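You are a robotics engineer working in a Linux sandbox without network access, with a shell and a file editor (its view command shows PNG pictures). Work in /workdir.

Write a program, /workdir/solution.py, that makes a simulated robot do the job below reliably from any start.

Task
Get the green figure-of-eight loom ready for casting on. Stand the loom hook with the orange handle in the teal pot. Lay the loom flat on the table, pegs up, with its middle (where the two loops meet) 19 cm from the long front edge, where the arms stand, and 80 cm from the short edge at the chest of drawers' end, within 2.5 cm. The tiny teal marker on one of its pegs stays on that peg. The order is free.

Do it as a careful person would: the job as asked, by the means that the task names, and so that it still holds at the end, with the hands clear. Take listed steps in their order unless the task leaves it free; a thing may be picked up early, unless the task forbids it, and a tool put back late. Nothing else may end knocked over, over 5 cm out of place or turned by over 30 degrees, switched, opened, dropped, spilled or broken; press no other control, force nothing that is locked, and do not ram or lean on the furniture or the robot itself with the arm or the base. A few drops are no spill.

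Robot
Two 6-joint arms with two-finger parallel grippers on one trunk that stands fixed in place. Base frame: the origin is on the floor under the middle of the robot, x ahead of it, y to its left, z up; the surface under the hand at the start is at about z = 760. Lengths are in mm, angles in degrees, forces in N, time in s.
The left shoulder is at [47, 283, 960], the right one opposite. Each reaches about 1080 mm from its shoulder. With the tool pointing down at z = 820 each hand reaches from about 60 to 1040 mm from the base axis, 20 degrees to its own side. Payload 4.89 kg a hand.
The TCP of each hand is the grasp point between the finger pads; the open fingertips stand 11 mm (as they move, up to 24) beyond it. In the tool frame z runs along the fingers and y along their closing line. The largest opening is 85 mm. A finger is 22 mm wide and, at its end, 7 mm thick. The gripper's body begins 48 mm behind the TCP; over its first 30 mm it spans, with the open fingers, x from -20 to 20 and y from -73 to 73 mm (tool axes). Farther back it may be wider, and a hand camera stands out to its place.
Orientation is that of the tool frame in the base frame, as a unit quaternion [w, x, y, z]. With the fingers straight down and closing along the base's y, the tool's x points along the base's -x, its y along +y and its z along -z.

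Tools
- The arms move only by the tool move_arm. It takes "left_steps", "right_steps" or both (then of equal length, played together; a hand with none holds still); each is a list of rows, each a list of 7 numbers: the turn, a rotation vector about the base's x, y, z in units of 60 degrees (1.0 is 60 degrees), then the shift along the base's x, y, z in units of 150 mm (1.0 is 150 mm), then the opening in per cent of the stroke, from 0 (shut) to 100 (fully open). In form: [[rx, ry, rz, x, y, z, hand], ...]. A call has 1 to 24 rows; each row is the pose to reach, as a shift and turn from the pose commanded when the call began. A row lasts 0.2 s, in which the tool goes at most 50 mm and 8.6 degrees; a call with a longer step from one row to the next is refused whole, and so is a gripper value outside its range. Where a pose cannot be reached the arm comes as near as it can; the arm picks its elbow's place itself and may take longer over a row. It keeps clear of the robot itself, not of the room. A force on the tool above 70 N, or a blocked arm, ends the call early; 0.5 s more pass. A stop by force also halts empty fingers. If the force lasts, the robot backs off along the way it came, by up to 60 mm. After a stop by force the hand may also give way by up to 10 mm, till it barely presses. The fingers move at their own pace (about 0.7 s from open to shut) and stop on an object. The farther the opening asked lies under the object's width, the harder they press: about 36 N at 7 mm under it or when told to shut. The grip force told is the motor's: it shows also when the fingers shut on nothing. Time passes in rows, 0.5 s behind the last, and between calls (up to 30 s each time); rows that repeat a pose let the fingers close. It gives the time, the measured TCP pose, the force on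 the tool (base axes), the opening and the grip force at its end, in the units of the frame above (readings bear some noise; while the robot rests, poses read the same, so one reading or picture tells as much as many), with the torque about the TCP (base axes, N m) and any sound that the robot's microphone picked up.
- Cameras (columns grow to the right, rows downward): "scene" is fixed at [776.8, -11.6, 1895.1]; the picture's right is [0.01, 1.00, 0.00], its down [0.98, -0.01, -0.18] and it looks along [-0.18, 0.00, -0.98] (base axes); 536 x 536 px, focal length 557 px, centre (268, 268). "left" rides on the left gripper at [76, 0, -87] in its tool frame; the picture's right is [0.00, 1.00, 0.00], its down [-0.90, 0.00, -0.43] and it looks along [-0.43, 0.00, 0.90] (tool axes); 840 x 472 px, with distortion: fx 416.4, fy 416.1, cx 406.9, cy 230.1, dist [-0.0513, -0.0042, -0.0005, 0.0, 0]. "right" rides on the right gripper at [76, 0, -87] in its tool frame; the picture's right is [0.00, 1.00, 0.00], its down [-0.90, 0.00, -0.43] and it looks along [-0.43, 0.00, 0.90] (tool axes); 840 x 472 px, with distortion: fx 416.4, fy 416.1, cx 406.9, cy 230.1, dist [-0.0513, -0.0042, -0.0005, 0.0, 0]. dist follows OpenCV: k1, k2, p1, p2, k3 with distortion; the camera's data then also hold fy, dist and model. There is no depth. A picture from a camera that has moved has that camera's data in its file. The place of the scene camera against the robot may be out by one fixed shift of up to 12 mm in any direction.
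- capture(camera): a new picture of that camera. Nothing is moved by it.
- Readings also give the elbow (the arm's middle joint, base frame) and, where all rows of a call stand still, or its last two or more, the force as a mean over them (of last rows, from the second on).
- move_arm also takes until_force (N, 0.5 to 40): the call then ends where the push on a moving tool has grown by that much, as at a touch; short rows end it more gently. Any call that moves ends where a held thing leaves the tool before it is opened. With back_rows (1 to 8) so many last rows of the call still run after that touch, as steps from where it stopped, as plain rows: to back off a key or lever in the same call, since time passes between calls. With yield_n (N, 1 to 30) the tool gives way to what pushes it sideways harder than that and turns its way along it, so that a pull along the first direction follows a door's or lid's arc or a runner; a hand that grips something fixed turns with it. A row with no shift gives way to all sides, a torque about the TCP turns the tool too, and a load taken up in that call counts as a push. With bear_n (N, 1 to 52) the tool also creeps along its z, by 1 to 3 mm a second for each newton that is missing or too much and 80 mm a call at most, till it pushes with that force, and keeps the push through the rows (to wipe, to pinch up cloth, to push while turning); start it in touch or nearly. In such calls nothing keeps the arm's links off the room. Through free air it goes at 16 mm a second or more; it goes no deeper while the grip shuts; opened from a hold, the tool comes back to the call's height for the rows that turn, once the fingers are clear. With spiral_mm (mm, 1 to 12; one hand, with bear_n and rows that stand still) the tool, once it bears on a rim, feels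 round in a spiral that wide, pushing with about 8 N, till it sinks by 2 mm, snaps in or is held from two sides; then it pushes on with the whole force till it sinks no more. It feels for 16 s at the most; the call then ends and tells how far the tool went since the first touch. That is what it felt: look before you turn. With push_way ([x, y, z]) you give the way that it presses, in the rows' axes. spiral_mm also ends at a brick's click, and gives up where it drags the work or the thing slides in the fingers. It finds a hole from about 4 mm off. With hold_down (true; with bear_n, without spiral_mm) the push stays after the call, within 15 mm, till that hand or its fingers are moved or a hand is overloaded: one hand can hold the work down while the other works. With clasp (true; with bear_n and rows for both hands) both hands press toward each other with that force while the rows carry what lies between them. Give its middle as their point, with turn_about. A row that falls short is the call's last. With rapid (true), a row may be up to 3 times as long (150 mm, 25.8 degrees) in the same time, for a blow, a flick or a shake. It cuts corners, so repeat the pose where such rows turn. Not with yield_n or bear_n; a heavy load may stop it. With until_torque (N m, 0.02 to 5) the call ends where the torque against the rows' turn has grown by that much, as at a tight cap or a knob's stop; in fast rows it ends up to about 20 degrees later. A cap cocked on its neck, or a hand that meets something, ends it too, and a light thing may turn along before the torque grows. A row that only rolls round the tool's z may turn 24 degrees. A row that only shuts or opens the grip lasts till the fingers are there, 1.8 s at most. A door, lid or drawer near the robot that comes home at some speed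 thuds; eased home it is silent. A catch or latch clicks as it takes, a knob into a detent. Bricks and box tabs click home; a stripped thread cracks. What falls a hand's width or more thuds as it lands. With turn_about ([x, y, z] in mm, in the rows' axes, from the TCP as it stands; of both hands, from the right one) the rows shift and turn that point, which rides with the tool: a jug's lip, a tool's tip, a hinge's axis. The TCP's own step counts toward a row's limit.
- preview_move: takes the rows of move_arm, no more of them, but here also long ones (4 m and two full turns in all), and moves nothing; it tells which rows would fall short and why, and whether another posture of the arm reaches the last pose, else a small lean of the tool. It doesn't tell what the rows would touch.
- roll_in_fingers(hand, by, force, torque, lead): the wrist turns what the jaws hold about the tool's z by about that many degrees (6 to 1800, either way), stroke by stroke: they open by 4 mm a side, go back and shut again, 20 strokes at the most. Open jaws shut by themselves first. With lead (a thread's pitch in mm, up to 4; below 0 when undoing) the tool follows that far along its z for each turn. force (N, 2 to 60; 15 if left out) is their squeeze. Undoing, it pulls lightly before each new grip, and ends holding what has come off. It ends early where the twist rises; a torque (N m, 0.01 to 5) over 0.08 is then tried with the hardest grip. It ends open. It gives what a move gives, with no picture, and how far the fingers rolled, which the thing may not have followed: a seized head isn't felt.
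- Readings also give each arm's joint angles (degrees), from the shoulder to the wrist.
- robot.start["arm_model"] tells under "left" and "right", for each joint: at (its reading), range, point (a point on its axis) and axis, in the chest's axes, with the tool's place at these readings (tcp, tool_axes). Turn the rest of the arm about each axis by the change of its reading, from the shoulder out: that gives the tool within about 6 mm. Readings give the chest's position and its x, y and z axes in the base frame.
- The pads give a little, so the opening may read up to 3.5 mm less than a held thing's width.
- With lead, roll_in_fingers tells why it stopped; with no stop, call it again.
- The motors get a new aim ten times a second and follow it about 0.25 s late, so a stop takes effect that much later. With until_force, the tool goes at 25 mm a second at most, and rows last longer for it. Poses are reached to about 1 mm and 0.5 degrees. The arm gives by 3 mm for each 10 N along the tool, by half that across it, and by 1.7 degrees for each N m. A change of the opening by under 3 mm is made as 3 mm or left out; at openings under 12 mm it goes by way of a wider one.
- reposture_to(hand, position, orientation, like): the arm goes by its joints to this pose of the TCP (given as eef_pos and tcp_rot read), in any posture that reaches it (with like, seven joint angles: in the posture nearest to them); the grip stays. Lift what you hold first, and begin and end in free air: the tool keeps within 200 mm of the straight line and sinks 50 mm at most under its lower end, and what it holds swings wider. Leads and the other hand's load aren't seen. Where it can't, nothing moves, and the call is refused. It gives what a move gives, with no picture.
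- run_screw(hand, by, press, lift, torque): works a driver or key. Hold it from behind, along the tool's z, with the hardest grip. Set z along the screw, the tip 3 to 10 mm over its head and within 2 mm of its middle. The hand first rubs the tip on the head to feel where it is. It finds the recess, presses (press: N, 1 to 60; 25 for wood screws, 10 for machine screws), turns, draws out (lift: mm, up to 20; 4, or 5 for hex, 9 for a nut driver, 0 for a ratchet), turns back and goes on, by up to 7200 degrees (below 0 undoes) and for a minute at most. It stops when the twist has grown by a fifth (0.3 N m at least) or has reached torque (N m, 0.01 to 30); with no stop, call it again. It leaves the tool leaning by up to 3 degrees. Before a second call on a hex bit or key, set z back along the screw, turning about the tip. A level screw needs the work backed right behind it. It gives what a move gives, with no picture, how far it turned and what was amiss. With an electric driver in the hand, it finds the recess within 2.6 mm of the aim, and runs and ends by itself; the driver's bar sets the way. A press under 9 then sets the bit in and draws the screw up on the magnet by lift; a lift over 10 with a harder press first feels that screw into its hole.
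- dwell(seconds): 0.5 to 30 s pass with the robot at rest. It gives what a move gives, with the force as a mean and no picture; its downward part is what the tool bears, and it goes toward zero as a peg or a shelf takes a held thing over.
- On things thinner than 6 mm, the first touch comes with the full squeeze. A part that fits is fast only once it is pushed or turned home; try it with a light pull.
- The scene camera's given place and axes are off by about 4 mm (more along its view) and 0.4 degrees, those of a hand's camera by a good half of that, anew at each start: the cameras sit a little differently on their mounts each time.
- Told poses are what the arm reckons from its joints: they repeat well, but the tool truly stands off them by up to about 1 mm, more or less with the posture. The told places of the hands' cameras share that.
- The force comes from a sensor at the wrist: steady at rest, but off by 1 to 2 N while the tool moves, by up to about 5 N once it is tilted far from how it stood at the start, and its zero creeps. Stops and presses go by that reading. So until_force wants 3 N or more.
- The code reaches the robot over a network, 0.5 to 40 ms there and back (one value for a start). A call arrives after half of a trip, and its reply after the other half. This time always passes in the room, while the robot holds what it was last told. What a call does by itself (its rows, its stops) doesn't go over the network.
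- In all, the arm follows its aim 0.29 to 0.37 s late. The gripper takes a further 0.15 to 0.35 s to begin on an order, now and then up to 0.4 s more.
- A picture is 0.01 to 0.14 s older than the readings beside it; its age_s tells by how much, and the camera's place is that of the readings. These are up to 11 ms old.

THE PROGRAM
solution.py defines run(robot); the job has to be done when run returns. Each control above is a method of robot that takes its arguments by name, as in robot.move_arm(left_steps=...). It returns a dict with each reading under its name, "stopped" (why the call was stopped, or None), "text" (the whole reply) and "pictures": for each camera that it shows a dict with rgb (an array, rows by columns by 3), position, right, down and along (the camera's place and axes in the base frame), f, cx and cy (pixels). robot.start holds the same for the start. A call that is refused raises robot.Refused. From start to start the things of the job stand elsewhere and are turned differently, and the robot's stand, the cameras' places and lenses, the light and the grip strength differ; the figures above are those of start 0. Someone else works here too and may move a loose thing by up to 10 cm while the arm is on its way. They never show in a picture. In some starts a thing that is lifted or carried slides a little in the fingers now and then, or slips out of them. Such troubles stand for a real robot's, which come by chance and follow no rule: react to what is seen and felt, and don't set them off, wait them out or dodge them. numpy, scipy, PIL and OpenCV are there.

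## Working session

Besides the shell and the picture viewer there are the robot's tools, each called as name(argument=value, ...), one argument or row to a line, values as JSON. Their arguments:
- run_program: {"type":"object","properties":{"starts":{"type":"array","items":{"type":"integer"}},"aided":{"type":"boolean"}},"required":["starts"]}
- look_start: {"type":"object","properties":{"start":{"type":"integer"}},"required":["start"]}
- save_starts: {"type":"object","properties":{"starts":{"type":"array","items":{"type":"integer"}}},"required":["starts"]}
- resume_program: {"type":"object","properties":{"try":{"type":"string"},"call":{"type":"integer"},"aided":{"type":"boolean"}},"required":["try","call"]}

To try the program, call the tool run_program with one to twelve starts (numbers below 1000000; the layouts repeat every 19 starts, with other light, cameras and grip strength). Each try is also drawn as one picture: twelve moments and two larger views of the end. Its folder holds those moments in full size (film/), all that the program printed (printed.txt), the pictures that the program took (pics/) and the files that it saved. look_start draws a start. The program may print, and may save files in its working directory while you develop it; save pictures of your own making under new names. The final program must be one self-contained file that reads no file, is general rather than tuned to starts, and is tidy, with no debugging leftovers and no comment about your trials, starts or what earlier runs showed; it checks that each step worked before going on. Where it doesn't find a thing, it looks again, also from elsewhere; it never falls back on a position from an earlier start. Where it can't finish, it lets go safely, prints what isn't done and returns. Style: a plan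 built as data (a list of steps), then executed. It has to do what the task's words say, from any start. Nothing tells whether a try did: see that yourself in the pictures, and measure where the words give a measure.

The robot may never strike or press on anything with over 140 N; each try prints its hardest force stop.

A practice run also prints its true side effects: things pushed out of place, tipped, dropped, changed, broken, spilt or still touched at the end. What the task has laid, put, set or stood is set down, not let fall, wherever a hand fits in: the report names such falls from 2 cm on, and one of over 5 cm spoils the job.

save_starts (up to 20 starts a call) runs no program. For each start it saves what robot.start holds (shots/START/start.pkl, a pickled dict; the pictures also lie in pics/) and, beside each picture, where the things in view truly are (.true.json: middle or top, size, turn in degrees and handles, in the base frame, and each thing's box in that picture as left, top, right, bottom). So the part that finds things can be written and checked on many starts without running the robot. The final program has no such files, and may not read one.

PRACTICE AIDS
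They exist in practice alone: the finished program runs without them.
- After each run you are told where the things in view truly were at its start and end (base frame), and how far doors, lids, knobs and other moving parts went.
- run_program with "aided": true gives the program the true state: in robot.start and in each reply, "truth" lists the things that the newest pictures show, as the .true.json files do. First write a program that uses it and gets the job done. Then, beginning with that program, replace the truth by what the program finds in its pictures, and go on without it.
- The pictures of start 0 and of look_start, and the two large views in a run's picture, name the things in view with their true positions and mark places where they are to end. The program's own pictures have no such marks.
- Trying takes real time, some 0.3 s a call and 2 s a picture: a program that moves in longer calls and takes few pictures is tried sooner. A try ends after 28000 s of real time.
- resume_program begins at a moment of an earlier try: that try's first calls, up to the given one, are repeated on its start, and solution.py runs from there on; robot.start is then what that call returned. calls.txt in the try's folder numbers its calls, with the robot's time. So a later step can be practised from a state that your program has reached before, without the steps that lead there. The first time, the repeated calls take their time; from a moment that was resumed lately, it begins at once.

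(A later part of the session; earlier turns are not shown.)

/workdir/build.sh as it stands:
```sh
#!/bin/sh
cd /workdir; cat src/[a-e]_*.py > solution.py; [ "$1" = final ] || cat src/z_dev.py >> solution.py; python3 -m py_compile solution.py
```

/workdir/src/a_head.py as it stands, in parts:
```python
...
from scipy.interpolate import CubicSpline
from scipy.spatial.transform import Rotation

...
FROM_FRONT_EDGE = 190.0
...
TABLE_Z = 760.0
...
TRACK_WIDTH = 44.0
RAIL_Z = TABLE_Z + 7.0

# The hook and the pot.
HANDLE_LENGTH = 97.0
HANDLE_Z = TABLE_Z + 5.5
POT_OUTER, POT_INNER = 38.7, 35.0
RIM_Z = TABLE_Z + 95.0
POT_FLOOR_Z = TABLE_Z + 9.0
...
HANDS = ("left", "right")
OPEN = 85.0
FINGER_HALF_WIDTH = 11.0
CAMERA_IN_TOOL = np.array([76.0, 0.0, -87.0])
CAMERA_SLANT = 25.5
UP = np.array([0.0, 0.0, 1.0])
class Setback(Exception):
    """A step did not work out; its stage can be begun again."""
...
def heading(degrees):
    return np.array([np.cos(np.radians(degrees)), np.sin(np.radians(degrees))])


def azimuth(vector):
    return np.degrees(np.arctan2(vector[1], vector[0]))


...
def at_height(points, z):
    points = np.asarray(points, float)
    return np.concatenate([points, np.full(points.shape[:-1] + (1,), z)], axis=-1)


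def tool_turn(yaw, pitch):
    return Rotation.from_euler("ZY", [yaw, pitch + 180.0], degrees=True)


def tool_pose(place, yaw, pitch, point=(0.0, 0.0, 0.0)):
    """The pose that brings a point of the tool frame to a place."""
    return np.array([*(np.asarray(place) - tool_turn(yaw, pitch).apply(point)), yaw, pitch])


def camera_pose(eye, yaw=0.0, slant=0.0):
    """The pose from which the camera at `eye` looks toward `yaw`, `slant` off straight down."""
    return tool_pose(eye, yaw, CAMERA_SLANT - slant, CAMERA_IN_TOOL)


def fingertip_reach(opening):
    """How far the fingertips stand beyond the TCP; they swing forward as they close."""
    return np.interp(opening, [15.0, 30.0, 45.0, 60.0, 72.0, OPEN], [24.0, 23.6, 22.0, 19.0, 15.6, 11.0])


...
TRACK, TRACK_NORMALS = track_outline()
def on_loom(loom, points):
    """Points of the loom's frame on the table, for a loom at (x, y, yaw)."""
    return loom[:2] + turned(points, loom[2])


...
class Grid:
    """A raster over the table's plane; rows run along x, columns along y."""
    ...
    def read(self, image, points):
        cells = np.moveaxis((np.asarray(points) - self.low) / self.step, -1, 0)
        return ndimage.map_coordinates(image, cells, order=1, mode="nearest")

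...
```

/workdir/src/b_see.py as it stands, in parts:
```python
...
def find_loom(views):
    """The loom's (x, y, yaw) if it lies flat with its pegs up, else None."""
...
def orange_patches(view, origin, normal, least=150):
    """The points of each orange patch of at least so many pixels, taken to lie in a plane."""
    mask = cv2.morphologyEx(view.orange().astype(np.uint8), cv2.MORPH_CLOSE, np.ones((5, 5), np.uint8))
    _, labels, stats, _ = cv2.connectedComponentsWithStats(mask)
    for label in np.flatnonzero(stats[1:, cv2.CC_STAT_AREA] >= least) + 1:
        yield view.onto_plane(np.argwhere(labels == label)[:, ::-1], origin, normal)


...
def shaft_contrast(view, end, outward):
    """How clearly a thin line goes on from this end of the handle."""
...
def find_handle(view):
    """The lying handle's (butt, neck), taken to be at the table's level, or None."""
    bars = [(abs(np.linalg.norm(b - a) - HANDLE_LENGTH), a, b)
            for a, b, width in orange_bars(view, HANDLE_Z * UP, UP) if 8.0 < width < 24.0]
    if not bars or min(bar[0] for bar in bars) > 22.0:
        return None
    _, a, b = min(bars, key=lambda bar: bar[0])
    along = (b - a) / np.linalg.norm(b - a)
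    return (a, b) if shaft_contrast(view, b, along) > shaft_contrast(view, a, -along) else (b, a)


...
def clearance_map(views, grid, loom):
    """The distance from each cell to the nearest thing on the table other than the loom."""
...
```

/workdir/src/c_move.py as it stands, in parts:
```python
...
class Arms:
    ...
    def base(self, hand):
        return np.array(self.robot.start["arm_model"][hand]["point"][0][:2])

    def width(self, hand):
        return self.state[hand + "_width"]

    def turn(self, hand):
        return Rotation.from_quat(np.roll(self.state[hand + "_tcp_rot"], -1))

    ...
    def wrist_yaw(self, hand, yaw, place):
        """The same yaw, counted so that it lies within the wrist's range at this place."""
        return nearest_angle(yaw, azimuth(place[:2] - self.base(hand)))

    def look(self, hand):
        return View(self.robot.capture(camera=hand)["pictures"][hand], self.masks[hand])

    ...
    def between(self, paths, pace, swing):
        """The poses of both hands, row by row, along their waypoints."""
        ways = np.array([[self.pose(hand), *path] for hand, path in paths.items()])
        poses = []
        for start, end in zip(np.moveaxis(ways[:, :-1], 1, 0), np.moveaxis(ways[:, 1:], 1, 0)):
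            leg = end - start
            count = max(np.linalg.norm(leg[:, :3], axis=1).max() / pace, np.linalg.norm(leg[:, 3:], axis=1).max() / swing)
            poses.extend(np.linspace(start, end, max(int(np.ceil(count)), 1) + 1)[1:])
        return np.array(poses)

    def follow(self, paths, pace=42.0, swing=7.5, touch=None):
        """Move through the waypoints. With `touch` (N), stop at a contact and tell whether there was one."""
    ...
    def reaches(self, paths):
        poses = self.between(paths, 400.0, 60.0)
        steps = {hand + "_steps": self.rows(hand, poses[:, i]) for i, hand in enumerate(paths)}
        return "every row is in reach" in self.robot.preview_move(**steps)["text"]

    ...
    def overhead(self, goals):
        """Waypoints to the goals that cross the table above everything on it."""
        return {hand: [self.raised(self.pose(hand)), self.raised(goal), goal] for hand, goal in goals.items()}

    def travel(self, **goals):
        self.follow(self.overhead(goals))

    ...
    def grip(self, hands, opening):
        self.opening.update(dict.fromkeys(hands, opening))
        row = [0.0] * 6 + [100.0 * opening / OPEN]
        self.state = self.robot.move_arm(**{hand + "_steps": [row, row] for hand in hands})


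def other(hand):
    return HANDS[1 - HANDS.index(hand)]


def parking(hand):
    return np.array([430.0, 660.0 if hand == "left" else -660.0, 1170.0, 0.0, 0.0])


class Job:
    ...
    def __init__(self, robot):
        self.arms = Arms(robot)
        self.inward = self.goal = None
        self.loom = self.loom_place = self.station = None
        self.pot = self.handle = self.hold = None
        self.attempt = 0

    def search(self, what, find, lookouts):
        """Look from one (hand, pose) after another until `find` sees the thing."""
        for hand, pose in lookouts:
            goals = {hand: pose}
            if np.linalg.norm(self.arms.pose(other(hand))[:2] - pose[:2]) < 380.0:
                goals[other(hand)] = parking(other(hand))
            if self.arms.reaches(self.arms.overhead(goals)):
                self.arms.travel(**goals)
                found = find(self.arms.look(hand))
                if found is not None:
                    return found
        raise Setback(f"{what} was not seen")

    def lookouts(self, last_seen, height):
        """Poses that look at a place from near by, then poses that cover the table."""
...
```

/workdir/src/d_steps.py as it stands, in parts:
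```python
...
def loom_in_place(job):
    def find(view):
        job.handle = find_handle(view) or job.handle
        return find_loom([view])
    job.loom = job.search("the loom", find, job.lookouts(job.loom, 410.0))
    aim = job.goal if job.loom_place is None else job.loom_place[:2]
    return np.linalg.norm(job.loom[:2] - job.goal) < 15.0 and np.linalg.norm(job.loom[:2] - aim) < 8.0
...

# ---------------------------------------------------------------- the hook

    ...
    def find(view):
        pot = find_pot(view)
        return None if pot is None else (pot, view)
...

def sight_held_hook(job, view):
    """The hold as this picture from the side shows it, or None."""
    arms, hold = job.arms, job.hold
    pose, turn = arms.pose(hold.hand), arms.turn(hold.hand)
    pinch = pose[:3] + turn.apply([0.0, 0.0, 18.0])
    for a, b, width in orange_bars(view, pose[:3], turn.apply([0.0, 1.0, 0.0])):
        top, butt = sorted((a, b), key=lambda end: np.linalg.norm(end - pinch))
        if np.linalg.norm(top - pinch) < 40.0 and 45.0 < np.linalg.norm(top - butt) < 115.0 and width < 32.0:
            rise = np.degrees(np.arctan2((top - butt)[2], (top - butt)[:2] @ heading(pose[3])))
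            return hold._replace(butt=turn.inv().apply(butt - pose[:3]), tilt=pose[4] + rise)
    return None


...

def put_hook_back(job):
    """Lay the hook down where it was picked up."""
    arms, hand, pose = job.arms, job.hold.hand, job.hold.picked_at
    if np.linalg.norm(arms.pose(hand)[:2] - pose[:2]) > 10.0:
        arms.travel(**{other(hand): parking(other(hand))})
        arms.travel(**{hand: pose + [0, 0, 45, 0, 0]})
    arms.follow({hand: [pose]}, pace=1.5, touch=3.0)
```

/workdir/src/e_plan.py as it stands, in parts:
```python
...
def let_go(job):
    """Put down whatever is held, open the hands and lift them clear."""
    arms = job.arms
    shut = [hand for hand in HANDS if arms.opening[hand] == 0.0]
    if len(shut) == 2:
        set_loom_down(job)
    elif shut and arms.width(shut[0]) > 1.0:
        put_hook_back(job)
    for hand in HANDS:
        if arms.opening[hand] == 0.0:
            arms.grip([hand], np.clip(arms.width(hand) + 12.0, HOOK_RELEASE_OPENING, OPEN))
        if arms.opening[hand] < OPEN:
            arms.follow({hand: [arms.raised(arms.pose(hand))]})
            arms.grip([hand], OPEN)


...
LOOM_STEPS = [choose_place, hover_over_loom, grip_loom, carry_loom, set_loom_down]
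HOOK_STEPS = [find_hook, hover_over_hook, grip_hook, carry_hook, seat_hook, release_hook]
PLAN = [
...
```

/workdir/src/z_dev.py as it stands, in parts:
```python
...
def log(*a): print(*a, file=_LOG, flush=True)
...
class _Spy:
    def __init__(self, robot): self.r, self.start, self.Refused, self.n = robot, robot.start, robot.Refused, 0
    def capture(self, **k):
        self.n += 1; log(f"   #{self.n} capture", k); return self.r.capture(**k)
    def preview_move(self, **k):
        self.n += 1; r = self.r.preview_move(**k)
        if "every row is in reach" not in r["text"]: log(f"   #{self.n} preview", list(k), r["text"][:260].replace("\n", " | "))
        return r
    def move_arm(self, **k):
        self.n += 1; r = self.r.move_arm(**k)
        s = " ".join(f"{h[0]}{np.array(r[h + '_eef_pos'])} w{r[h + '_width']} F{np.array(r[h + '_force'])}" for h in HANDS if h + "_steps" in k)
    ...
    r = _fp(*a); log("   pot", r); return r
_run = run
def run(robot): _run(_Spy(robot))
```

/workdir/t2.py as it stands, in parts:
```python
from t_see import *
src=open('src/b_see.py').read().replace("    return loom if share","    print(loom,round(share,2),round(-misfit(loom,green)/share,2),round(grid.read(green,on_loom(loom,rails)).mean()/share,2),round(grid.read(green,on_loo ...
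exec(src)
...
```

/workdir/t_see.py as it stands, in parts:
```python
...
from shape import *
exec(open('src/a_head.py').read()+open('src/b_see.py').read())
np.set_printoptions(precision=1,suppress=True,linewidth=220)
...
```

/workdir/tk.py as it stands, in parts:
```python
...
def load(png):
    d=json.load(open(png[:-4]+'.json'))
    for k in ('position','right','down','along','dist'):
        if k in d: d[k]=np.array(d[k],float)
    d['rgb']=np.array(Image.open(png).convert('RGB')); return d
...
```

```bash
cd /workdir && for s in 28 29 30 31 32 33 34 35 36 37; do echo "== $s"; grep -A3 "== carry_hook" runs/008_start$s/log.txt | grep -v "^--\|carry_hook\|!!\|^   ->" | cut -c1-200; done; awk '/== grip_hook/{f=1} /== seat_hook/{f=0} f' runs/008_start37/log.txt | cut -c1-120
```

```text
== 28
   #82 preview ['left_steps'] left hand would fall short: row 3 (row 3: joint 3 at its end (1 is at the shoulder); short by 7.0 mm and 0.0 degrees; no clear posture reaches the last pose from here; it
   #83 t139.1 l[835.6 142.3 919.4] w0.0 F[-0.1  0.5 -0.4]  stopped in row 9 (left hand): the held thing left the tool; the commanded pose is now the measured one 
   #172 t269.9 l[ 634.6 -200.6  843.4] w12.3 F[-0.2  0.5 -0.4]   
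   #173 t274.7 l[ 548.7 -412.5  977. ] w12.3 F[ 0.4  1.8 -0.3]   
== 29
   #46 t74.4 l[ 529.7 -279.4  843.5] w12.5 F[0.1 0.2 0.4]   
   #47 t79.1 l[ 357.4 -435.2  976.9] w12.5 F[1.3 1.5 3.7]   
== 30
   #46 t72.6 l[ 523.3 -240.7  844.4] w12.8 F[ 0.2  0.4 -0.2]   
   #47 t77.0 l[ 384.1 -406.9  976. ] w12.8 F[ 0.3  1.7 -0.4]   
== 31
   #64 t105.1 l[ 581.1 -204.4  844.2] w12.3 F[-1.1  0.5 -0.2]   
   #65 t108.7 l[ 403.8 -241.   976.2] w12.3 F[ 1.8 -0.9  2. ]   
== 32
   #46 t72.3 l[ 577.4 -264.6  843.5] w12.5 F[0.6 0.5 0.5]   
   #47 t76.3 l[ 360.4 -340.4  976.9] w12.5 F[ 0.8  1.3 -0.5]   
== 33
   #45 preview ['left_steps'] left hand would fall short: row 3 (row 3: joint 3 at its end (1 is at the shoulder); short by 9.0 mm and 0.0 degrees; no clear posture reaches the last pose from here; it
   #46 t75.0 l[ 697.8 -108.5  947.8] w12.8 F[-1.  -0.4  0. ]   
   #47 t79.3 l[ 517.6 -438.8  976.7] w12.8 F[-1.3 -1.5 -2.3]   
== 34
   #45 preview ['left_steps'] left hand would fall short: row 3 (row 3: joint 3 at its end (1 is at the shoulder); short by 35.0 mm and 0.0 degrees; no clear posture reaches the last pose from here; i
   #46 t70.9 l[792.5  97.9 918.6] w0.0 F[ 0.3  1.1 -0.3]  stopped in row 9 (left hand): the held thing left the tool; the commanded pose is now the measured one 
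   #69 preview ['left_steps'] left hand would fall short: row 3 (row 3: joint 3 at its end (1 is at the shoulder); short by 65.0 mm and 0.0 degrees; no clear posture reaches the last pose from here; i
   #70 t107.6 l[ 632.3 -180.4  949.7] w12.4 F[-0.5  2.9  0. ]   
   #71 t111.5 l[ 471.9 -480.5  976.5] w12.4 F[-0.7  3.4  0.8]   
== 35
   #46 t75.8 l[ 629.2 -186.3  855.2] w12.8 F[-0.3  0.3  0.5]   
   #47 t79.5 l[ 489.  -224.8  976. ] w12.8 F[-1.1  0.2  0.9]   
== 36
   #49 t76.2 l[ 526.3 -110.4  905.3] w11.2 F[ 0.4 -0.5 -0.3]   
   #50 t78.3 l[ 412.1 -183.7  975.3] w0.0 F[ 0.1 -1.  -0.2]  stopped in row 8 (left hand): the held thing left the tool; the commanded pose is now the measured one 
== 37
   #46 t74.5 l[ 521.6 -170.6  843.4] w11.5 F[ 0.1 -0.1  0.5]   
   #47 t79.4 l[ 364.  -374.2  976.8] w11.5 F[-1.6 -0.8 -0.6]   
== grip_hook t 57.6
   #39 t59.7 l[748.9 220.3 827.6] w38.0 F[1.  0.8 0.8]   
   #40 t62.4 l[747.8 220.9 791.1] w38.0 F[1.2 0.8 0.5] 5.0  
   #41 t65.4 l[747.9 221.  785.3] w38.0 F[1.1 0.9 0.9] 4.0 stopped in row 12 (left hand): the force on the tool changed 
   #42 t66.3 l[747.9 220.9 787. ] w38.0 F[1.1 0.9 0.8]   
   #43 t67.9 l[747.9 220.9 787.1] w11.5 F[1.4 1.1 0.6]   
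   #44 t69.4 l[747.7 220.8 809.2] w11.5 F[1.  1.  0.6]   
   -> None goal [453.5 203.1] loom [455.5 201.9  90. ] place [453.5 203.1  89.9] pot [ 364.  -377.5] handle [772.9 305.3
== carry_hook t 69.4
   #46 t74.5 l[ 521.6 -170.6  843.4] w11.5 F[ 0.1 -0.1  0.5]   
   #47 t79.4 l[ 364.  -374.2  976.8] w11.5 F[-1.6 -0.8 -0.6]   
   -> None goal [453.5 203.1] loom [455.5 201.9  90. ] place [453.5 203.1  89.9] pot [ 364.  -377.5] handle [772.9 305.3
```

```bash
cd /workdir && ls runs/008_start36/pics | grep png | sed -n '12,30p' | tr '\n' ' '; cat mont.py
```

```text
035_left.png 039_right.png 042_left.png 048_left.png 051_left.png 070_right.png 074_left.png 077_left.png 080_left.png 084_left.png 087_right.png 095_right.png 098_right.png 106_right.png 109_right.png 112_right.png 115_right.png 123_right.png 125_right.png import sys
from PIL import Image
# usage: mont.py cols scale files...
c=int(sys.argv[1]); s=float(sys.argv[2]); ims=[Image.open(f).convert('RGB') for f in sys.argv[3:]]
ims=[i.resize((int(i.width*s),int(i.height*s))) for i in ims]
w=max(i.width for i in ims); h=max(i.height for i in ims)
W=Image.new('RGB',(w*c,h*((len(ims)+c-1)//c)))
for k,i in enumerate(ims): W.paste(i,(k%c*w,k//c*h))
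W.save('/workdir/pics/a.png')
```

```bash
cd /workdir && python3 mont.py 2 0.75 runs/008_start36/pics/{087,095,098,109,112,115,123,125}_right.png
```

```text
(no output)
```

View /workdir/pics/a.png

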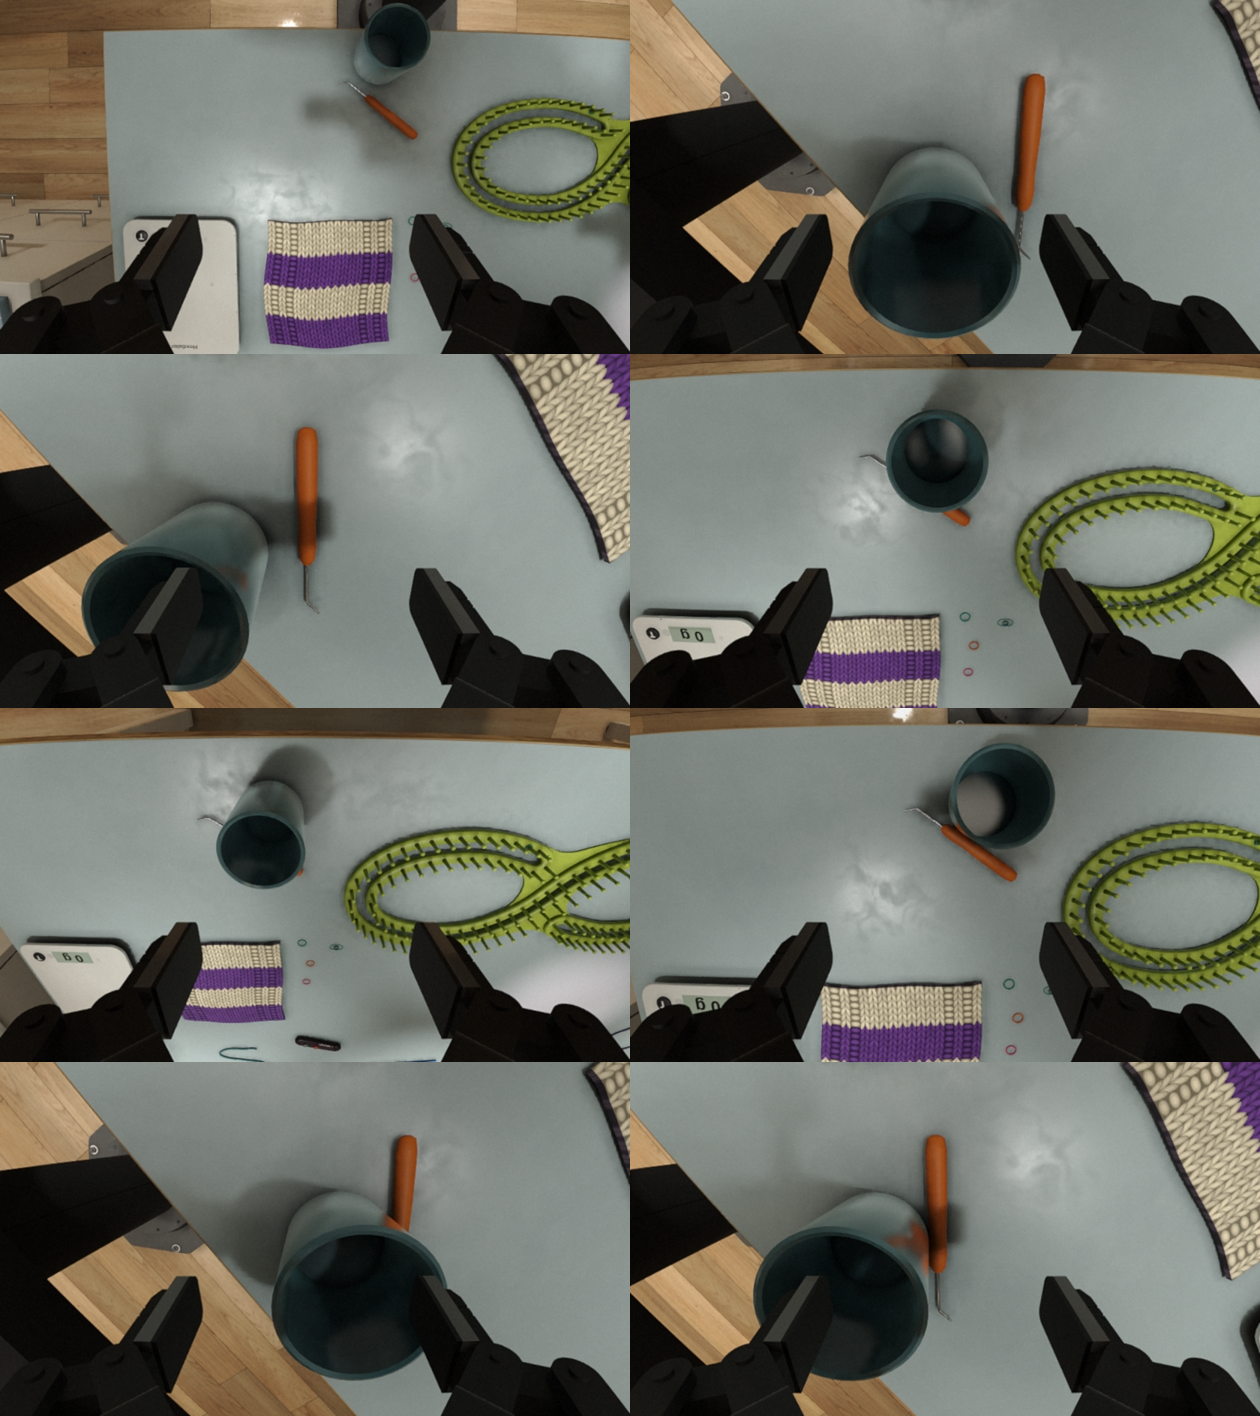

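```bash
cd /workdir && cp -r src src_v1 && python3 - <<'EOF'
p='src/d_steps.py'; s=open(p).read()
a=s.index('# ---------------------------------------------------------------- the hook')
b=s.index('def sight_held_hook')
new='''# ---------------------------------------------------------------- picking up the hook

Hold = namedtuple("Hold", "hand butt tilt picked_at yaw_at_pot")
Hold.__doc__ = """A grip on the hook: the handle's butt in the tool frame, the hand's pitch at which the hook
is level, the hand's pose at the table, and its yaw at the pot (None if the grip is no good for the pot)."""

GRIP_FROM_BUTT = 89.0
HOOK_OPENING = 38.0
HOOK_RELEASE_OPENING = 26.0
OVER_THE_RIM = np.array([0.0, 0.0, 112.0, 0.0, 0.0])


def hand_outline():
    """Points on the fingers (open for the hook), the gripper's body and the camera, in the tool frame."""
    square = np.array([(u, v) for u, v in itertools.product(np.linspace(-1, 1, 9), repeat=2) if 1 in (abs(u), abs(v))])
    depth, across, along = np.array([(-140, 40, 45), (-80, 38, 66), (-65, 20, 66), (-28, 18, 52),
                                     (-12, 12, 32), (23, 11, 26)], float).T
    gripper = [at_height(square * [np.interp(z, depth, across), np.interp(z, depth, along)], z)
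               for z in np.linspace(depth[0], depth[-1], 34)]
    camera = [at_height(square * 24.0, z) + CAMERA_IN_TOOL for z in (-24.0, -4.0, 16.0)]
    return np.vstack(gripper + camera)


HAND_OUTLINE = hand_outline()


def room_for(job, points):
    """How far these points keep from the pot and the loom, sideways, as they come down from above."""
    to_pot = distance.cdist(points[points[:, 2] < RIM_Z + 6.0, :2], [job.pot]) - POT_OUTER
    to_loom = distance.cdist(points[points[:, 2] < PEG_Z - 2.0, :2], on_loom(job.loom, TRACK)) - TRACK_WIDTH / 2
    return min(to_pot.min(initial=np.inf), to_loom.min(initial=np.inf))


def room_for_hand(job, pose):
    return room_for(job, pose[:3] + tool_turn(*pose[3:]).apply(HAND_OUTLINE))


def hook_line(handle):
    """Points along the whole hook, from its butt to its tip."""
    return handle[0] + np.linspace(0.0, HOOK_LENGTH / HANDLE_LENGTH, 15)[:, None] * (handle[1] - handle[0])


def hook_grip(arms, hand, handle, pitch):
    """The hold with the fingertips' lower corner just under the handle, near its second end."""
    butt, neck = handle
    middle, along = (butt + neck) / 2, (neck - butt) / np.linalg.norm(neck - butt)
    yaw = arms.wrist_yaw(hand, azimuth(along), neck)
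    corner = [-FINGER_HALF_WIDTH, 0.0, fingertip_reach(0.0)]
    pose = tool_pose(middle + (GRIP_FROM_BUTT - HANDLE_LENGTH / 2) * along - 4.7 * UP, yaw, pitch, corner)
    butt_in_tool = tool_turn(yaw, pitch).inv().apply(middle - HANDLE_LENGTH / 2 * along - pose[:3])
    return Hold(hand, butt_in_tool, pitch + np.degrees(np.arcsin(along[2])), pose, None)


def hook_lookout(handle, hold):
    """A pose over the hook, turned as for the grip, that has all of it in view between the fingers."""
    yaw, pitch = hold.picked_at[3:]
    eye = handle.mean(axis=0) + np.r_[-48.0 * heading(yaw), 215.0]
    return camera_pose(eye, yaw, CAMERA_SLANT - min(pitch, 8.0))


def way_to_grip(arms, handle, hold):
    return [*arms.overhead({hold.hand: hook_lookout(handle, hold)})[hold.hand],
            hold.picked_at + OVER_THE_RIM, hold.picked_at]


def nearer_hand_first(arms, handle):
    return sorted(HANDS, key=lambda hand: np.linalg.norm(handle[1, :2] - arms.base(hand)))


def grip_for_pot(job, handle, room=8.0):
    """A grip at the neck, with the fingers leaning toward the butt so as to follow it into the pot, or None."""
    arms = job.arms
    for pitch, hand in itertools.product((26.0, 16.0), nearer_hand_first(arms, handle)):
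        hold = hook_grip(arms, hand, handle, pitch)
        way = way_to_grip(arms, handle, hold)
        if room_for_hand(job, hold.picked_at) < room or not arms.reaches({hand: way}):
            continue
        for swing in np.array([-20.0, 30.0, -70.0, 70.0]) * (1.0 if hand == "left" else -1.0):
            hold = hold._replace(yaw_at_pot=azimuth(job.pot - arms.base(hand)) + swing)
            if arms.reaches({hand: [*way, *(pot_pose(hold, job.pot, z) for z in (HOVER_Z, POT_FLOOR_Z))]}):
                return hold
    return None


def any_grip(job, handle):
    """The grip, at either end of the handle, that is in reach and has the most room."""
    arms = job.arms
    choices = itertools.product((26.0, 12.0, 0.0, 40.0), (handle, handle[::-1]), nearer_hand_first(arms, handle))
    holds = [hook_grip(arms, hand, ends, pitch) for pitch, ends, hand in choices]
    rooms = [min(room_for_hand(job, hold.picked_at), 14.0) for hold in holds]
    for room, hold in sorted(zip(rooms, holds), key=lambda choice: -choice[0]):
        if arms.reaches({hold.hand: way_to_grip(arms, handle, hold)}):
            return hold
    raise Setback("the hook is out of reach")


def find_hook(job):
    last_seen = None if job.handle is None else job.handle.mean(axis=0)
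    job.handle = job.search("the hook", find_handle, job.lookouts(last_seen, 330.0))


def hover_over_hook(job):
    """Look at the hook from two places close by, and choose the grip."""
    arms = job.arms
    far = [hand for hand in HANDS if np.linalg.norm(arms.pose(hand)[:2] - job.handle[1, :2]) > 250.0]
    if far:
        arms.travel(**{hand: parking(hand) for hand in far})
    job.hold = grip_for_pot(job, job.handle) or any_grip(job, job.handle)
    for _ in range(4):
        hand, pose = job.hold.hand, hook_lookout(job.handle, job.hold)
        from_pot, aside = pose[:2] - job.pot, heading(pose[3] + 90.0)
        toward = from_pot if np.linalg.norm(from_pot) < 200.0 else arms.base(hand) - pose[:2]
        beside = pose + np.r_[np.copysign(65.0, toward @ aside) * aside, 0.0, 0.0, 0.0]
        arms.travel(**{other(hand): parking(other(hand)), hand: beside})
        side_view = arms.look(hand)
        arms.follow({hand: [pose]})
        handle = find_handle_in_depth(arms.look(hand), side_view)
        if handle is None:
            raise Setback("the hook was not seen under the hand")
        change, job.handle = np.linalg.norm((handle - job.handle)[:, :2], axis=1).max(), handle
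        job.hold = grip_for_pot(job, handle) or any_grip(job, handle)
        if change < 25.0 and job.hold.hand == hand and abs(job.hold.picked_at[3] - pose[3]) < 30.0:
            return
    raise Setback("the hook did not stay in one place")


def confirm_hook_held(job):
    if not 6.0 < job.arms.width(job.hold.hand) < 16.0:
        raise Setback("the hook is not in the hand")


def grip_hook(job):
    """Feel for what the hook lies on, shut the fingers just above that, and lift a little."""
    arms, hand, pose = job.arms, job.hold.hand, job.hold.picked_at
    arms.follow({hand: [pose + OVER_THE_RIM]}, pace=20.0)
    arms.grip([hand], HOOK_OPENING)
    touched = arms.follow({hand: [pose + [0, 0, 6, 0, 0]]}, pace=5.0, touch=5.0)
    if touched or arms.follow({hand: [pose - [0, 0, 11, 0, 0]]}, pace=0.8, touch=4.0):
        if arms.pose(hand)[2] > pose[2] + 8.0:
            raise Setback("a finger came down on something beside the hook")
        arms.shift([hand], 1.8 * UP)
    arms.grip([hand], 0.0)
    confirm_hook_held(job)
    arms.shift([hand], 22.0 * UP, pace=6.0)
    confirm_hook_held(job)


def put_hook_down(job):
    """Lay the hook where the hold says, and open the fingers."""
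    arms, hand, pose = job.arms, job.hold.hand, job.hold.picked_at
    if np.linalg.norm(arms.pose(hand)[:2] - pose[:2]) > 10.0:
        arms.travel(**{other(hand): parking(other(hand))})
        arms.travel(**{hand: pose + OVER_THE_RIM})
    if not arms.follow({hand: [pose + [0, 0, 6, 0, 0]]}, pace=5.0, touch=4.0):
        arms.follow({hand: [pose - [0, 0, 8, 0, 0]]}, pace=0.8, touch=3.0)
    arms.grip([hand], max(arms.width(hand) + 12.0, HOOK_RELEASE_OPENING))


def lay_hook_aside(job):
    """Carry the hook, low, to a free place near by from which it can be taken for the pot."""
    arms, hand = job.arms, job.hold.hand
    middle, lift = job.handle[:, :2].mean(axis=0), np.array([0.0, 0.0, 45.0, 0.0, 0.0])
    grid = Grid(middle - 300.0, middle + 300.0, 1.0)
    free = clearance_map([job.view], grid, job.loom)
    beyond_loom = job.goal + 220.0 * job.inward
    shifts = [reach * heading(angle) for reach in (70.0, 110.0, 150.0, 200.0) for angle in range(0, 360, 20)]
    for shift in sorted(shifts, key=lambda by: np.linalg.norm(middle + by - beyond_loom) + 1.2 * np.linalg.norm(by)):
        handle = at_height(job.handle[:, :2] + shift, HANDLE_Z)
        pose = job.hold.picked_at + np.r_[shift, HANDLE_Z - job.handle[:, 2].mean(), 0.0, 0.0]
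        way = [job.hold.picked_at + lift, pose + lift]
        rooms = [min(room_for_hand(job, at), room_for(job, hook_line(ends + lift[:3])))
                 for at, ends in zip(np.linspace(*way, 12), np.linspace(job.handle, handle, 12))]
        lies_free = min(grid.read(free, hook_line(handle)[:, :2]).min(), room_for(job, hook_line(handle))) > 20.0
        if not lies_free or room_for_hand(job, pose) < 8.0 or min(rooms) < min(rooms[0] - 1.0, 8.0):
            continue
        if arms.reaches({hand: [*way, pose]}) and grip_for_pot(job, handle, room=20.0):
            job.handle, job.hold = handle, job.hold._replace(picked_at=pose)
            arms.follow({hand: way}, pace=15.0)
            confirm_hook_held(job)
            put_hook_down(job)
            return
    raise Setback("there is no free place for the hook near by")


def make_hook_handy(job):
    """Where the hook cannot be taken the right way for the pot, first lay it on a better place."""
    if job.hold.yaw_at_pot is None:
        for step in (grip_hook, lay_hook_aside, let_go, find_hook, hover_over_hook):
            step(job)
    if job.hold.yaw_at_pot is None:
        raise Setback("the hook cannot be taken for the pot where it lies")


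# ---------------------------------------------------------------- standing the hook in the pot

UPRIGHT = 70.0
BUTT_OFF_AXIS = 14.0
HOVER_Z = RIM_Z + 30.0


def hook_in_pot(job):
    """Whether the handle shows in the pot's mouth without reaching out over its rim."""
    job.pot = job.search("the pot", find_pot, job.lookouts(job.pot, 380.0))
    for points in orange_patches(job.view, RIM_Z * UP, UP, least=60):
        radii = np.linalg.norm(points[:, :2] - job.pot, axis=1)
        if np.median(radii) < POT_INNER and radii.max() < POT_OUTER + 14.0:
            return True
    return False


def hook_pose(hold, butt, yaw, rise):
    """The hand's pose that has the butt at a place and the hook rising from it toward `yaw`."""
    return tool_pose(butt, yaw, hold.tilt - rise, hold.butt)


def pot_pose(hold, pot, z):
    butt = np.r_[pot - BUTT_OFF_AXIS * heading(hold.yaw_at_pot), z]
    return hook_pose(hold, butt, hold.yaw_at_pot, UPRIGHT)


def way_round_loom(job, start):
    """A place near the pot that the butt can get to in a straight line past the loom, or None."""
    def is_open(place):
        line = np.linspace(start, place, 30)
        return ((place - job.goal) @ job.inward > 120.0 - FROM_FRONT_EDGE
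                and distance.cdist(line, on_loom(job.loom, TRACK)).min() > 65.0
                and distance.cdist(line, [job.pot]).min() > 190.0)
    places = Grid(np.minimum(start, job.pot) - 60.0, np.maximum(start, job.pot) + 60.0, 25.0).points.reshape(-1, 2)
    return min(filter(is_open, places), default=None,
               key=lambda place: np.linalg.norm(place - start) + 1.2 * np.linalg.norm(place - job.pot))


def carry_hook(job):
    """Carry the hook low past the loom where there is such a way, then raise it upright over the pot."""
    arms, hold = job.arms, job.hold
    here = arms.pose(hold.hand)
    start = (here[:3] + arms.turn(hold.hand).apply(hold.butt))[:2]
    via = way_round_loom(job, start)
    low_ways = [] if via is None else [
        [hook_pose(hold, np.r_[start + 0.2 * (via - start), TABLE_Z + 30.0], here[3], 22.0),
         hook_pose(hold, np.r_[via, TABLE_Z + 30.0], here[3], rise)] for rise in (22.0, 40.0, 58.0)]
    way = next((way for way in low_ways if arms.reaches({hold.hand: way})), [hold.picked_at + OVER_THE_RIM])
    above = pot_pose(hold, job.pot, HOVER_Z)
    beside = above + np.r_[80.0 * heading(azimuth(way[-1][:2] - job.pot)), 0.0, 0.0, 0.0]
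    arms.follow({hold.hand: [*way, beside, above]}, pace=22.0, swing=5.0)
    confirm_hook_held(job)


'''
s=s[:a]+new+s[b:]
s=s[:s.index('def put_hook_back')]
s=s.replace('''    def find(view):
        job.handle = find_handle(view) or job.handle
        return find_loom([view])
    job.loom = job.search("the loom", find, job.lookouts(job.loom, 410.0))
''','''    job.loom = job.search("the loom", lambda view: find_loom([view]), job.lookouts(job.loom, 410.0))
    if job.handle is None:
        job.handle = find_handle(job.view)
''')
open(p,'w').write(s)

p='src/a_head.py'; s=open(p).read()
s=s.replace("from scipy.spatial.transform","from scipy.spatial import distance\nfrom scipy.spatial.transform")
s=s.replace("RAIL_Z = TABLE_Z + 7.0\n","RAIL_Z = TABLE_Z + 7.0\nPEG_Z = TABLE_Z + 34.0\n")
s=s.replace("HANDLE_LENGTH = 97.0\n","HOOK_LENGTH = 142.0\nHANDLE_LENGTH = 97.0\n")
open(p,'w').write(s)

p='src/b_see.py'; s=open(p).read()
s=s.replace('''    return (a, b) if shaft_contrast(view, b, along) > shaft_contrast(view, a, -along) else (b, a)
''','''    return np.array((a, b) if shaft_contrast(view, b, along) > shaft_contrast(view, a, -along) else (b, a))


def triangulate(eyes, points):
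    """The point nearest to the lines of sight from the eyes through the points."""
    rays = [(point - eye) / np.linalg.norm(point - eye) for eye, point in zip(eyes, points)]
    across = [np.eye(3) - np.outer(ray, ray) for ray in rays]
    return np.linalg.solve(sum(across), sum(matrix @ eye for matrix, eye in zip(across, eyes)))


def find_handle_in_depth(view, side_view):
    """The handle's (butt, neck), raised where the second view shows that it lies on something, or None."""
    handle, again = find_handle(view), find_handle(side_view)
    if handle is None or again is None:
        return handle
    if np.subtract(*handle) @ np.subtract(*again) < 0.0:
        again = again[::-1]
    ends = np.array([triangulate([view.eye, side_view.eye], points) for points in zip(handle, again)])
    rise = ends[:, 2] - HANDLE_Z
    plausible = abs(np.linalg.norm(ends[1] - ends[0]) - HANDLE_LENGTH) < 8.0 and -10.0 < rise.min() <= rise.max() < 45.0
    return ends if plausible and rise.mean() > 4.0 else handle
''')
open(p,'w').write(s)

p='src/c_move.py'; s=open(p).read()
s=s.replace('''            leg = end - start
            count = max(np.linalg.norm(leg[:, :3], axis=1).max() / pace, np.linalg.norm(leg[:, 3:], axis=1).max() / swing)
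''','''            shift, turn = (np.linalg.norm(part, axis=1).max() for part in np.split(end - start, [3], axis=1))
            count = max(shift / pace, turn / swing)
''')
s=s.replace('''                found = find(self.arms.look(hand))
''','''                self.view = self.arms.look(hand)
                found = find(self.view)
''').replace("        self.attempt = 0\n","        self.view, self.attempt = None, 0\n")
open(p,'w').write(s)

p='src/e_plan.py'; s=open(p).read()
s=s.replace('''    elif shut and arms.width(shut[0]) > 1.0:
        put_hook_back(job)
    for hand in HANDS:
        if arms.opening[hand] == 0.0:
            arms.grip([hand], np.clip(arms.width(hand) + 12.0, HOOK_RELEASE_OPENING, OPEN))
        if arms.opening[hand] < OPEN:
''','''    elif shut and arms.width(shut[0]) > 1.0:
        put_hook_down(job)
    elif shut:
        job.handle = job.handle + np.r_[arms.pose(shut[0])[:2] - job.hold.picked_at[:2], 0.0]
        arms.grip(shut, HOOK_RELEASE_OPENING)
    for hand in HANDS:
        if arms.opening[hand] < OPEN:
''').replace("hover_over_hook, grip_hook","hover_over_hook, make_hook_handy, grip_hook")
s=s.replace('"""Put down whatever is held, open the hands and lift them clear."""','"""Put down whatever is held, or note where the hook was lost; open the hands and lift them clear."""')
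open(p,'w').write(s)
EOF
./build.sh; awk 'length>120' src/[a-e]*.py; grep -n "hook" shots/0/pics/000_scene.true.json | head -3; python3 - <<'EOF'
import json,glob
d=json.load(open(glob.glob('/workdir/shots/0/**/000_scene.true.json',recursive=True)[0]))
things=d if isinstance(d,list) else d.get('things',d)
for t in things:
    if 'hook' in str(t) or 'loom' in str(t): print(str(t)[:400])
EOF
cat runs/008_start36/calls.txt | sed -n '55,80p' | cut -c1-120
```

```text
1:{"time_s": 0.0, "things": [{"name": "loom hook", "centre": [880.0, 186.0, 766.0], "size": [138.0, 18.0, 11.0], "yaw": -90.0, "tilt": 0, "foot_top_z": [760.0, 771.0], "box": [331, 412, 402, 422]}, {"name": "hook pot", "centre": [541.0, -293.0, 808.0], "size": [78.0, 76.0, 95.0], "yaw": -75.0, "tilt": 0, "foot_top_z": [760.0, 855.0], "box": [93, 220, 144, 268]}, {"name": "serpentine knitting loom", "centre": [792.0, 150.0, 777.0], "size": [543.0, 283.0, 34.0], "yaw": -90.0, "tilt": 0, "foot_top_z": [760.0, 795.0], "box": [208, 300, 483, 447]}, {"name": "craft table front", "top": [490.0, 150.0, 760.0], "size": [1520.0, 220.0], "yaw": -90.0}, {"name": "ring stitch marker", "centre": [645.0, -185.0, 761.0], "size": [15.0, 15.0, 2.0], "yaw": -90.0, "tilt": 0, "foot_top_z": [760.0, 762.0]}, {"name": "coil stitch marker", "centre": [655.0, -133.0, 761.0], "size": [9.0, 9.0, 3.0], "yaw": -90.0, "tilt": 0, "foot_top_z": [760.0, 762.0]}, {"name": "oval stitch marker", "centre": [654.0, -133.0, 761.0], "size": [22.0, 12.0, 1.0], "yaw": -93.0, "tilt": 0, "foot_top_z": [760.0, 761.0]}, {"name": "ring stitch marker", "centre": [690.0, -172.0, 761.0], "size": [15.0, 15.0, 2.0], "yaw": -60.0, "tilt": 0, "foot_top_z": [760.0, 762.0]}, {"name": "ring stitch marker", "centre": [735.0, -178.0, 761.0], "size": [15.0, 15.0, 2.0],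 "yaw": -30.0, "tilt": 0, "foot_top_z": [760.0, 762.0]}, {"name": "knitted swatch", "centre": [744.0, -313.0, 765.0], "corners": [[840.0, -403.0, 765.0], [837.0, -216.0, 765.0], [640.0, -218.0, 765.0], [642.0, -405.0, 765.0]], "top_z": 766.0, "own_corners": [[640.0, -218.0, 765.0], [642.0, -405.0, 765.0], [840.0, -403.0, 765.0], [837.0, -216.0, 765.0]], "lies_open": 1.0, "box": [62, 297, 162, 404]}]}
{'name': 'loom hook', 'centre': [880.0, 186.0, 766.0], 'size': [138.0, 18.0, 11.0], 'yaw': -90.0, 'tilt': 0, 'foot_top_z': [760.0, 771.0], 'box': [331, 412, 402, 422]}
{'name': 'hook pot', 'centre': [541.0, -293.0, 808.0], 'size': [78.0, 76.0, 95.0], 'yaw': -75.0, 'tilt': 0, 'foot_top_z': [760.0, 855.0], 'box': [93, 220, 144, 268]}
{'name': 'serpentine knitting loom', 'centre': [792.0, 150.0, 777.0], 'size': [543.0, 283.0, 34.0], 'yaw': -90.0, 'tilt': 0, 'foot_top_z': [760.0, 795.0], 'box': [208, 300, 483, 447]}
55 88.6 s move_arm
56 89.4 s move_arm
57 89.5 s capture
58 89.7 s preview_move
59 94.6 s move_arm
60 94.7 s capture
61 94.7 s preview_move
62 96.3 s move_arm
63 96.3 s capture
64 96.4 s preview_move
65 98.7 s move_arm
66 98.7 s capture
67 98.8 s preview_move
68 101.1 s move_arm
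69 101.1 s capture
70 101.1 s preview_move
71 103.4 s move_arm
72 103.4 s capture
73 107.3 s move_arm
74 107.3 s preview_move
75 107.3 s preview_move
76 107.3 s preview_move
77 107.3 s preview_move
78 112.4 s move_arm
79 112.4 s capture
80 113.5 s move_arm
```

```bash
cd /workdir && sed -i 's/HOOK_LENGTH = 142.0/HOOK_LENGTH = 138.0/' src/a_head.py && python3 - <<'EOF'
p='/workdir/src/z_dev.py'; s=open(p).read()
s=s.replace('''    def __init__(self, robot): self.r, self.start, self.Refused, self.n = robot, robot.start, robot.Refused, 0
''','''    def __init__(self, robot):
        self.r, self.start, self.Refused, self.n = robot, dict(robot.start), robot.Refused, 0
        if not all(h in self.start.get("pictures", {}) for h in HANDS):
            log("resumed", list(self.start))
            self.start.update(robot.dwell(seconds=0.5))
            self.start["pictures"] = {h: robot.capture(camera=h)["pictures"][h] for h in HANDS}
            if "arm_model" not in self.start:
                self.start["arm_model"] = {"left": {"point": [[47, 283, 0]]}, "right": {"point": [[47, -283, 0]]}}
''')
s=s.replace("_run = run\n",'''def _named(name):
    f = globals()[name]
    def g(*a, **k):
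        r = f(*a, **k); log("   ", name, r if not isinstance(r, Hold) else (r.hand, r.picked_at, r.yaw_at_pot, "room", round(room_for_hand(a[0], r.picked_at), 1))); return r
    globals()[name] = g
for _n in ("grip_for_pot", "any_grip", "lay_hook_aside", "put_hook_down", "way_round_loom"): _named(_n)
_run = run
''')
open(p,'w').write(s)
import pickle
st=pickle.load(open('/workdir/shots/0/start.pkl','rb')); print(st['arm_model']['left']['point'][0], st['arm_model']['right']['point'][0])
EOF
./build.sh
```

```text
[60.0, 420.0, 0.0] [60.0, -420.0, 0.0]
```

resume_program(
  try="008_start36",
  call=57,
)

```text
start 36: the program crashed; ended at 110 s after 22 calls; force stops 0; side effects: none; picture: runs/009_start36/film.png
truly, at the start (base frame, mm): loom hook middle [830.0, 186.0, 766.0], turned -90.0 degrees; hook pot middle [355.0, -242.0, 808.0], turned -126.0 degrees; serpentine knitting loom middle [742.0, 149.0, 777.0], turned -90.0 degrees; craft table front top [440.0, 150.0, 760.0], turned -90.0 degrees; ring stitch marker middle [595.0, -185.0, 761.0], turned -90.0 degrees; ring stitch marker middle [640.0, -172.0, 761.0], turned -60.0 degrees; ring stitch marker middle [685.0, -178.0, 761.0], turned -30.0 degrees; coil stitch marker middle [605.0, -134.0, 761.0], turned -90.0 degrees; oval stitch marker middle [604.0, -133.0, 761.0], turned -93.0 degrees; knitted swatch middle [693.0, -313.0, 765.0], its own corners [[590.0, -218.0, 765.0], [592.0, -405.0, 765.0], [790.0, -403.0, 765.0], [787.0, -216.0, 765.0]], 100% lying open; spot key middle [865.0, -179.0, 773.0], slid to -0.0 (shut 0.0, open 1.0); lamp key middle [872.0, -158.0, 773.0], slid to -0.0 (shut 0.0, open 1.0); lamp remote middle [873.0, -153.0, 766.0], turned -110.0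 degrees; coil stitch marker middle [688.0, 65.0, 772.0], turned -90.0 degrees
truly, at the end (base frame, mm): loom hook middle [427.0, -243.0, 765.0], turned -128.0 degrees; hook pot middle [355.0, -242.0, 808.0], turned -126.0 degrees; serpentine knitting loom middle [504.0, 151.0, 777.0], turned -108.0 degrees; craft table front top [440.0, 150.0, 760.0], turned -90.0 degrees; ring stitch marker middle [595.0, -185.0, 761.0], turned -90.0 degrees; oval stitch marker middle [604.0, -133.0, 761.0], turned -93.0 degrees; coil stitch marker middle [605.0, -134.0, 761.0], turned -90.0 degrees; ring stitch marker middle [640.0, -172.0, 761.0], turned -60.0 degrees; ring stitch marker middle [685.0, -178.0, 761.0], turned -30.0 degrees; knitted swatch middle [693.0, -313.0, 765.0], its own corners [[590.0, -218.0, 765.0], [592.0, -405.0, 765.0], [790.0, -403.0, 765.0], [787.0, -216.0, 765.0]], 100% lying open; coil stitch marker middle [427.0, 86.0, 772.0], turned -108.0 degrees; yarn scale middle [700.0, -535.0, 769.0], turned -90.0 degrees; spot key middle [865.0, -179.0, 773.0], slid to -0.0 (shut 0.0, open 1.0); lamp key middle [872.0, -158.0, 773.0], slid to -0.0 (shut 0.0, open 1.0); lamp remote middle [873.0, -153.0, 766.0], turned -110.0 degrees; reset key middle [635.0, 611.0, 777.0], slid to -0.0 (shut 0.0, open 1.0)
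truly, parts that move: spot key slides from 0 (shut) to 1 (open) mm: -0 at the start, -0 to -0 on the way, -0 at the end; lamp key slides from 0 (shut) to 1 (open) mm: -0 at the start, -0 to -0 on the way, -0 at the end; yarn scale tare button slides from 0 (shut) to 2 (open) mm: -0 at the start, -0 to -0 on the way, -0 at the end; reset key slides from 0 (shut) to 1 (open) mm: -0 at the start, -0 to -0 on the way, -0 at the end; count key slides from 0 (shut) to 1 (open) mm: -0 at the start, -0 to -0 on the way, -0 at the end
Traceback (most recent call last):
  File "solution.py", line 1105, in run
    def run(robot): _run(_Spy(robot))
                    ~~~~^^^^^^^^^^^^^
  File "solution.py", line 1044, in run
    undone = list(itertools.dropwhile(lambda stage: carry_out(job, stage), PLAN))
  File "solution.py", line 1044, in <lambda>
    undone = list(itertools.dropwhile(lambda stage: carry_out(job, stage), PLAN))
                                                    ~~~~~~~~~^^^^^^^^^^^^
  File "solution.py", line 1036, in carry_out
    step(job)
    ~~~~^^^^^
  File "solution.py", line 1061, in g
    log("   ->", r, "goal", job.goal, "loom", job.loom, "place", job.loom_place, "pot", job.pot, "handle", None if job.handle is None else np.ravel(job.handle), "hold", job.hold and (job.hold.hand, job.hold.butt, round(job.hold.tilt, 1), job.hold.picked_at, round(job.hold.yaw_at_pot)))
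                                                                                                                                                                                                                                                                  ~~~~~^^^^^^^^^^^^^^^^^^^^^
TypeError: type NoneType doesn't define __round__ method
```

```bash
cd /workdir && sed -i 's/round(job.hold.yaw_at_pot))/job.hold.yaw_at_pot)/; s/\[\[47, 283, 0\]\]/[[60, 420, 0]]/; s/\[\[47, -283, 0\]\]/[[60, -420, 0]]/' src/z_dev.py && ./build.sh; head -1 runs/009_start36/log.txt
```

```text
resumed ['stopped', 'text', 'time_s', 'left_eef_pos', 'left_tcp_rot', 'left_force', 'left_torque', 'left_width', 'left_grip_force', 'left_joint angles', 'left_elbow', 'right_eef_pos', 'right_tcp_rot', 'right_force', 'right_torque', 'right_width', 'right_grip_force', 'right_joint angles', 'right_elbow', 'chest position', 'chest axes', 'taken', 'pictures', 'arm_model']
```

resume_program(
  try="008_start36",
  call=57,
)

```text
start 36: the program ran to its end; ended at 315 s after 230 calls; force stops 0; side effects: none; picture: runs/010_start36/film.png
truly, at the start (base frame, mm): loom hook middle [830.0, 186.0, 766.0], turned -90.0 degrees; hook pot middle [355.0, -242.0, 808.0], turned -126.0 degrees; serpentine knitting loom middle [742.0, 149.0, 777.0], turned -90.0 degrees; craft table front top [440.0, 150.0, 760.0], turned -90.0 degrees; ring stitch marker middle [595.0, -185.0, 761.0], turned -90.0 degrees; ring stitch marker middle [640.0, -172.0, 761.0], turned -60.0 degrees; ring stitch marker middle [685.0, -178.0, 761.0], turned -30.0 degrees; coil stitch marker middle [605.0, -134.0, 761.0], turned -90.0 degrees; oval stitch marker middle [604.0, -133.0, 761.0],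 turned -93.0 degrees; knitted swatch middle [693.0, -313.0, 765.0], its own corners [[590.0, -218.0, 765.0], [592.0, -405.0, 765.0], [790.0, -403.0, 765.0], [787.0, -216.0, 765.0]], 100% lying open; spot key middle [865.0, -179.0, 773.0], slid to -0.0 (shut 0.0, open 1.0); lamp key middle [872.0, -158.0, 773.0], slid to -0.0 (shut 0.0, open 1.0); lamp remote middle [873.0, -153.0, 766.0], turned -110.0 degrees; coil stitch marker middle [688.0, 65.0, 772.0], turned -90.0 degrees
truly, at the end (base frame, mm): loom hook middle [376.0, -229.0, 831.0], turned -49.0 degrees; hook pot middle [364.0, -213.0, 808.0], turned -126.0 degrees; serpentine knitting loom middle [504.0, 151.0, 777.0], turned -108.0 degrees; craft table front top [440.0, 150.0, 760.0], turned -90.0 degrees; yarn scale tare button middle [614.0, -590.0, 779.0], slid to -0.0 (shut 0.0, open 2.0); reset key middle [635.0, 611.0, 777.0], slid to -0.0 (shut 0.0, open 1.0)
truly, parts that move: spot key slides from 0 (shut) to 1 (open) mm: -0 at the start, -0 to -0 on the way, -0 at the end; lamp key slides from 0 (shut) to 1 (open) mm: -0 at the start, -0 to -0 on the way, -0 at the end; reset key slides from 0 (shut) to 1 (open) mm: -0 at the start, -0 to -0 on the way, -0 at the end; yarn scale tare button slides from 0 (shut) to 2 (open) mm: -0 at the start, -0 to -0 on the way, -0 at the end
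stand the hook in the pot: there is no free place for the hook near by
stand the hook in the pot: a move was stopped: stopped in row 7 (right hand): the held thing left the tool; the commanded pose is now the measured one
stand the hook in the pot: a move was stopped: stopped in row 4 (right hand): the held thing left the tool; the commanded pose is now the measured one
Done.
```

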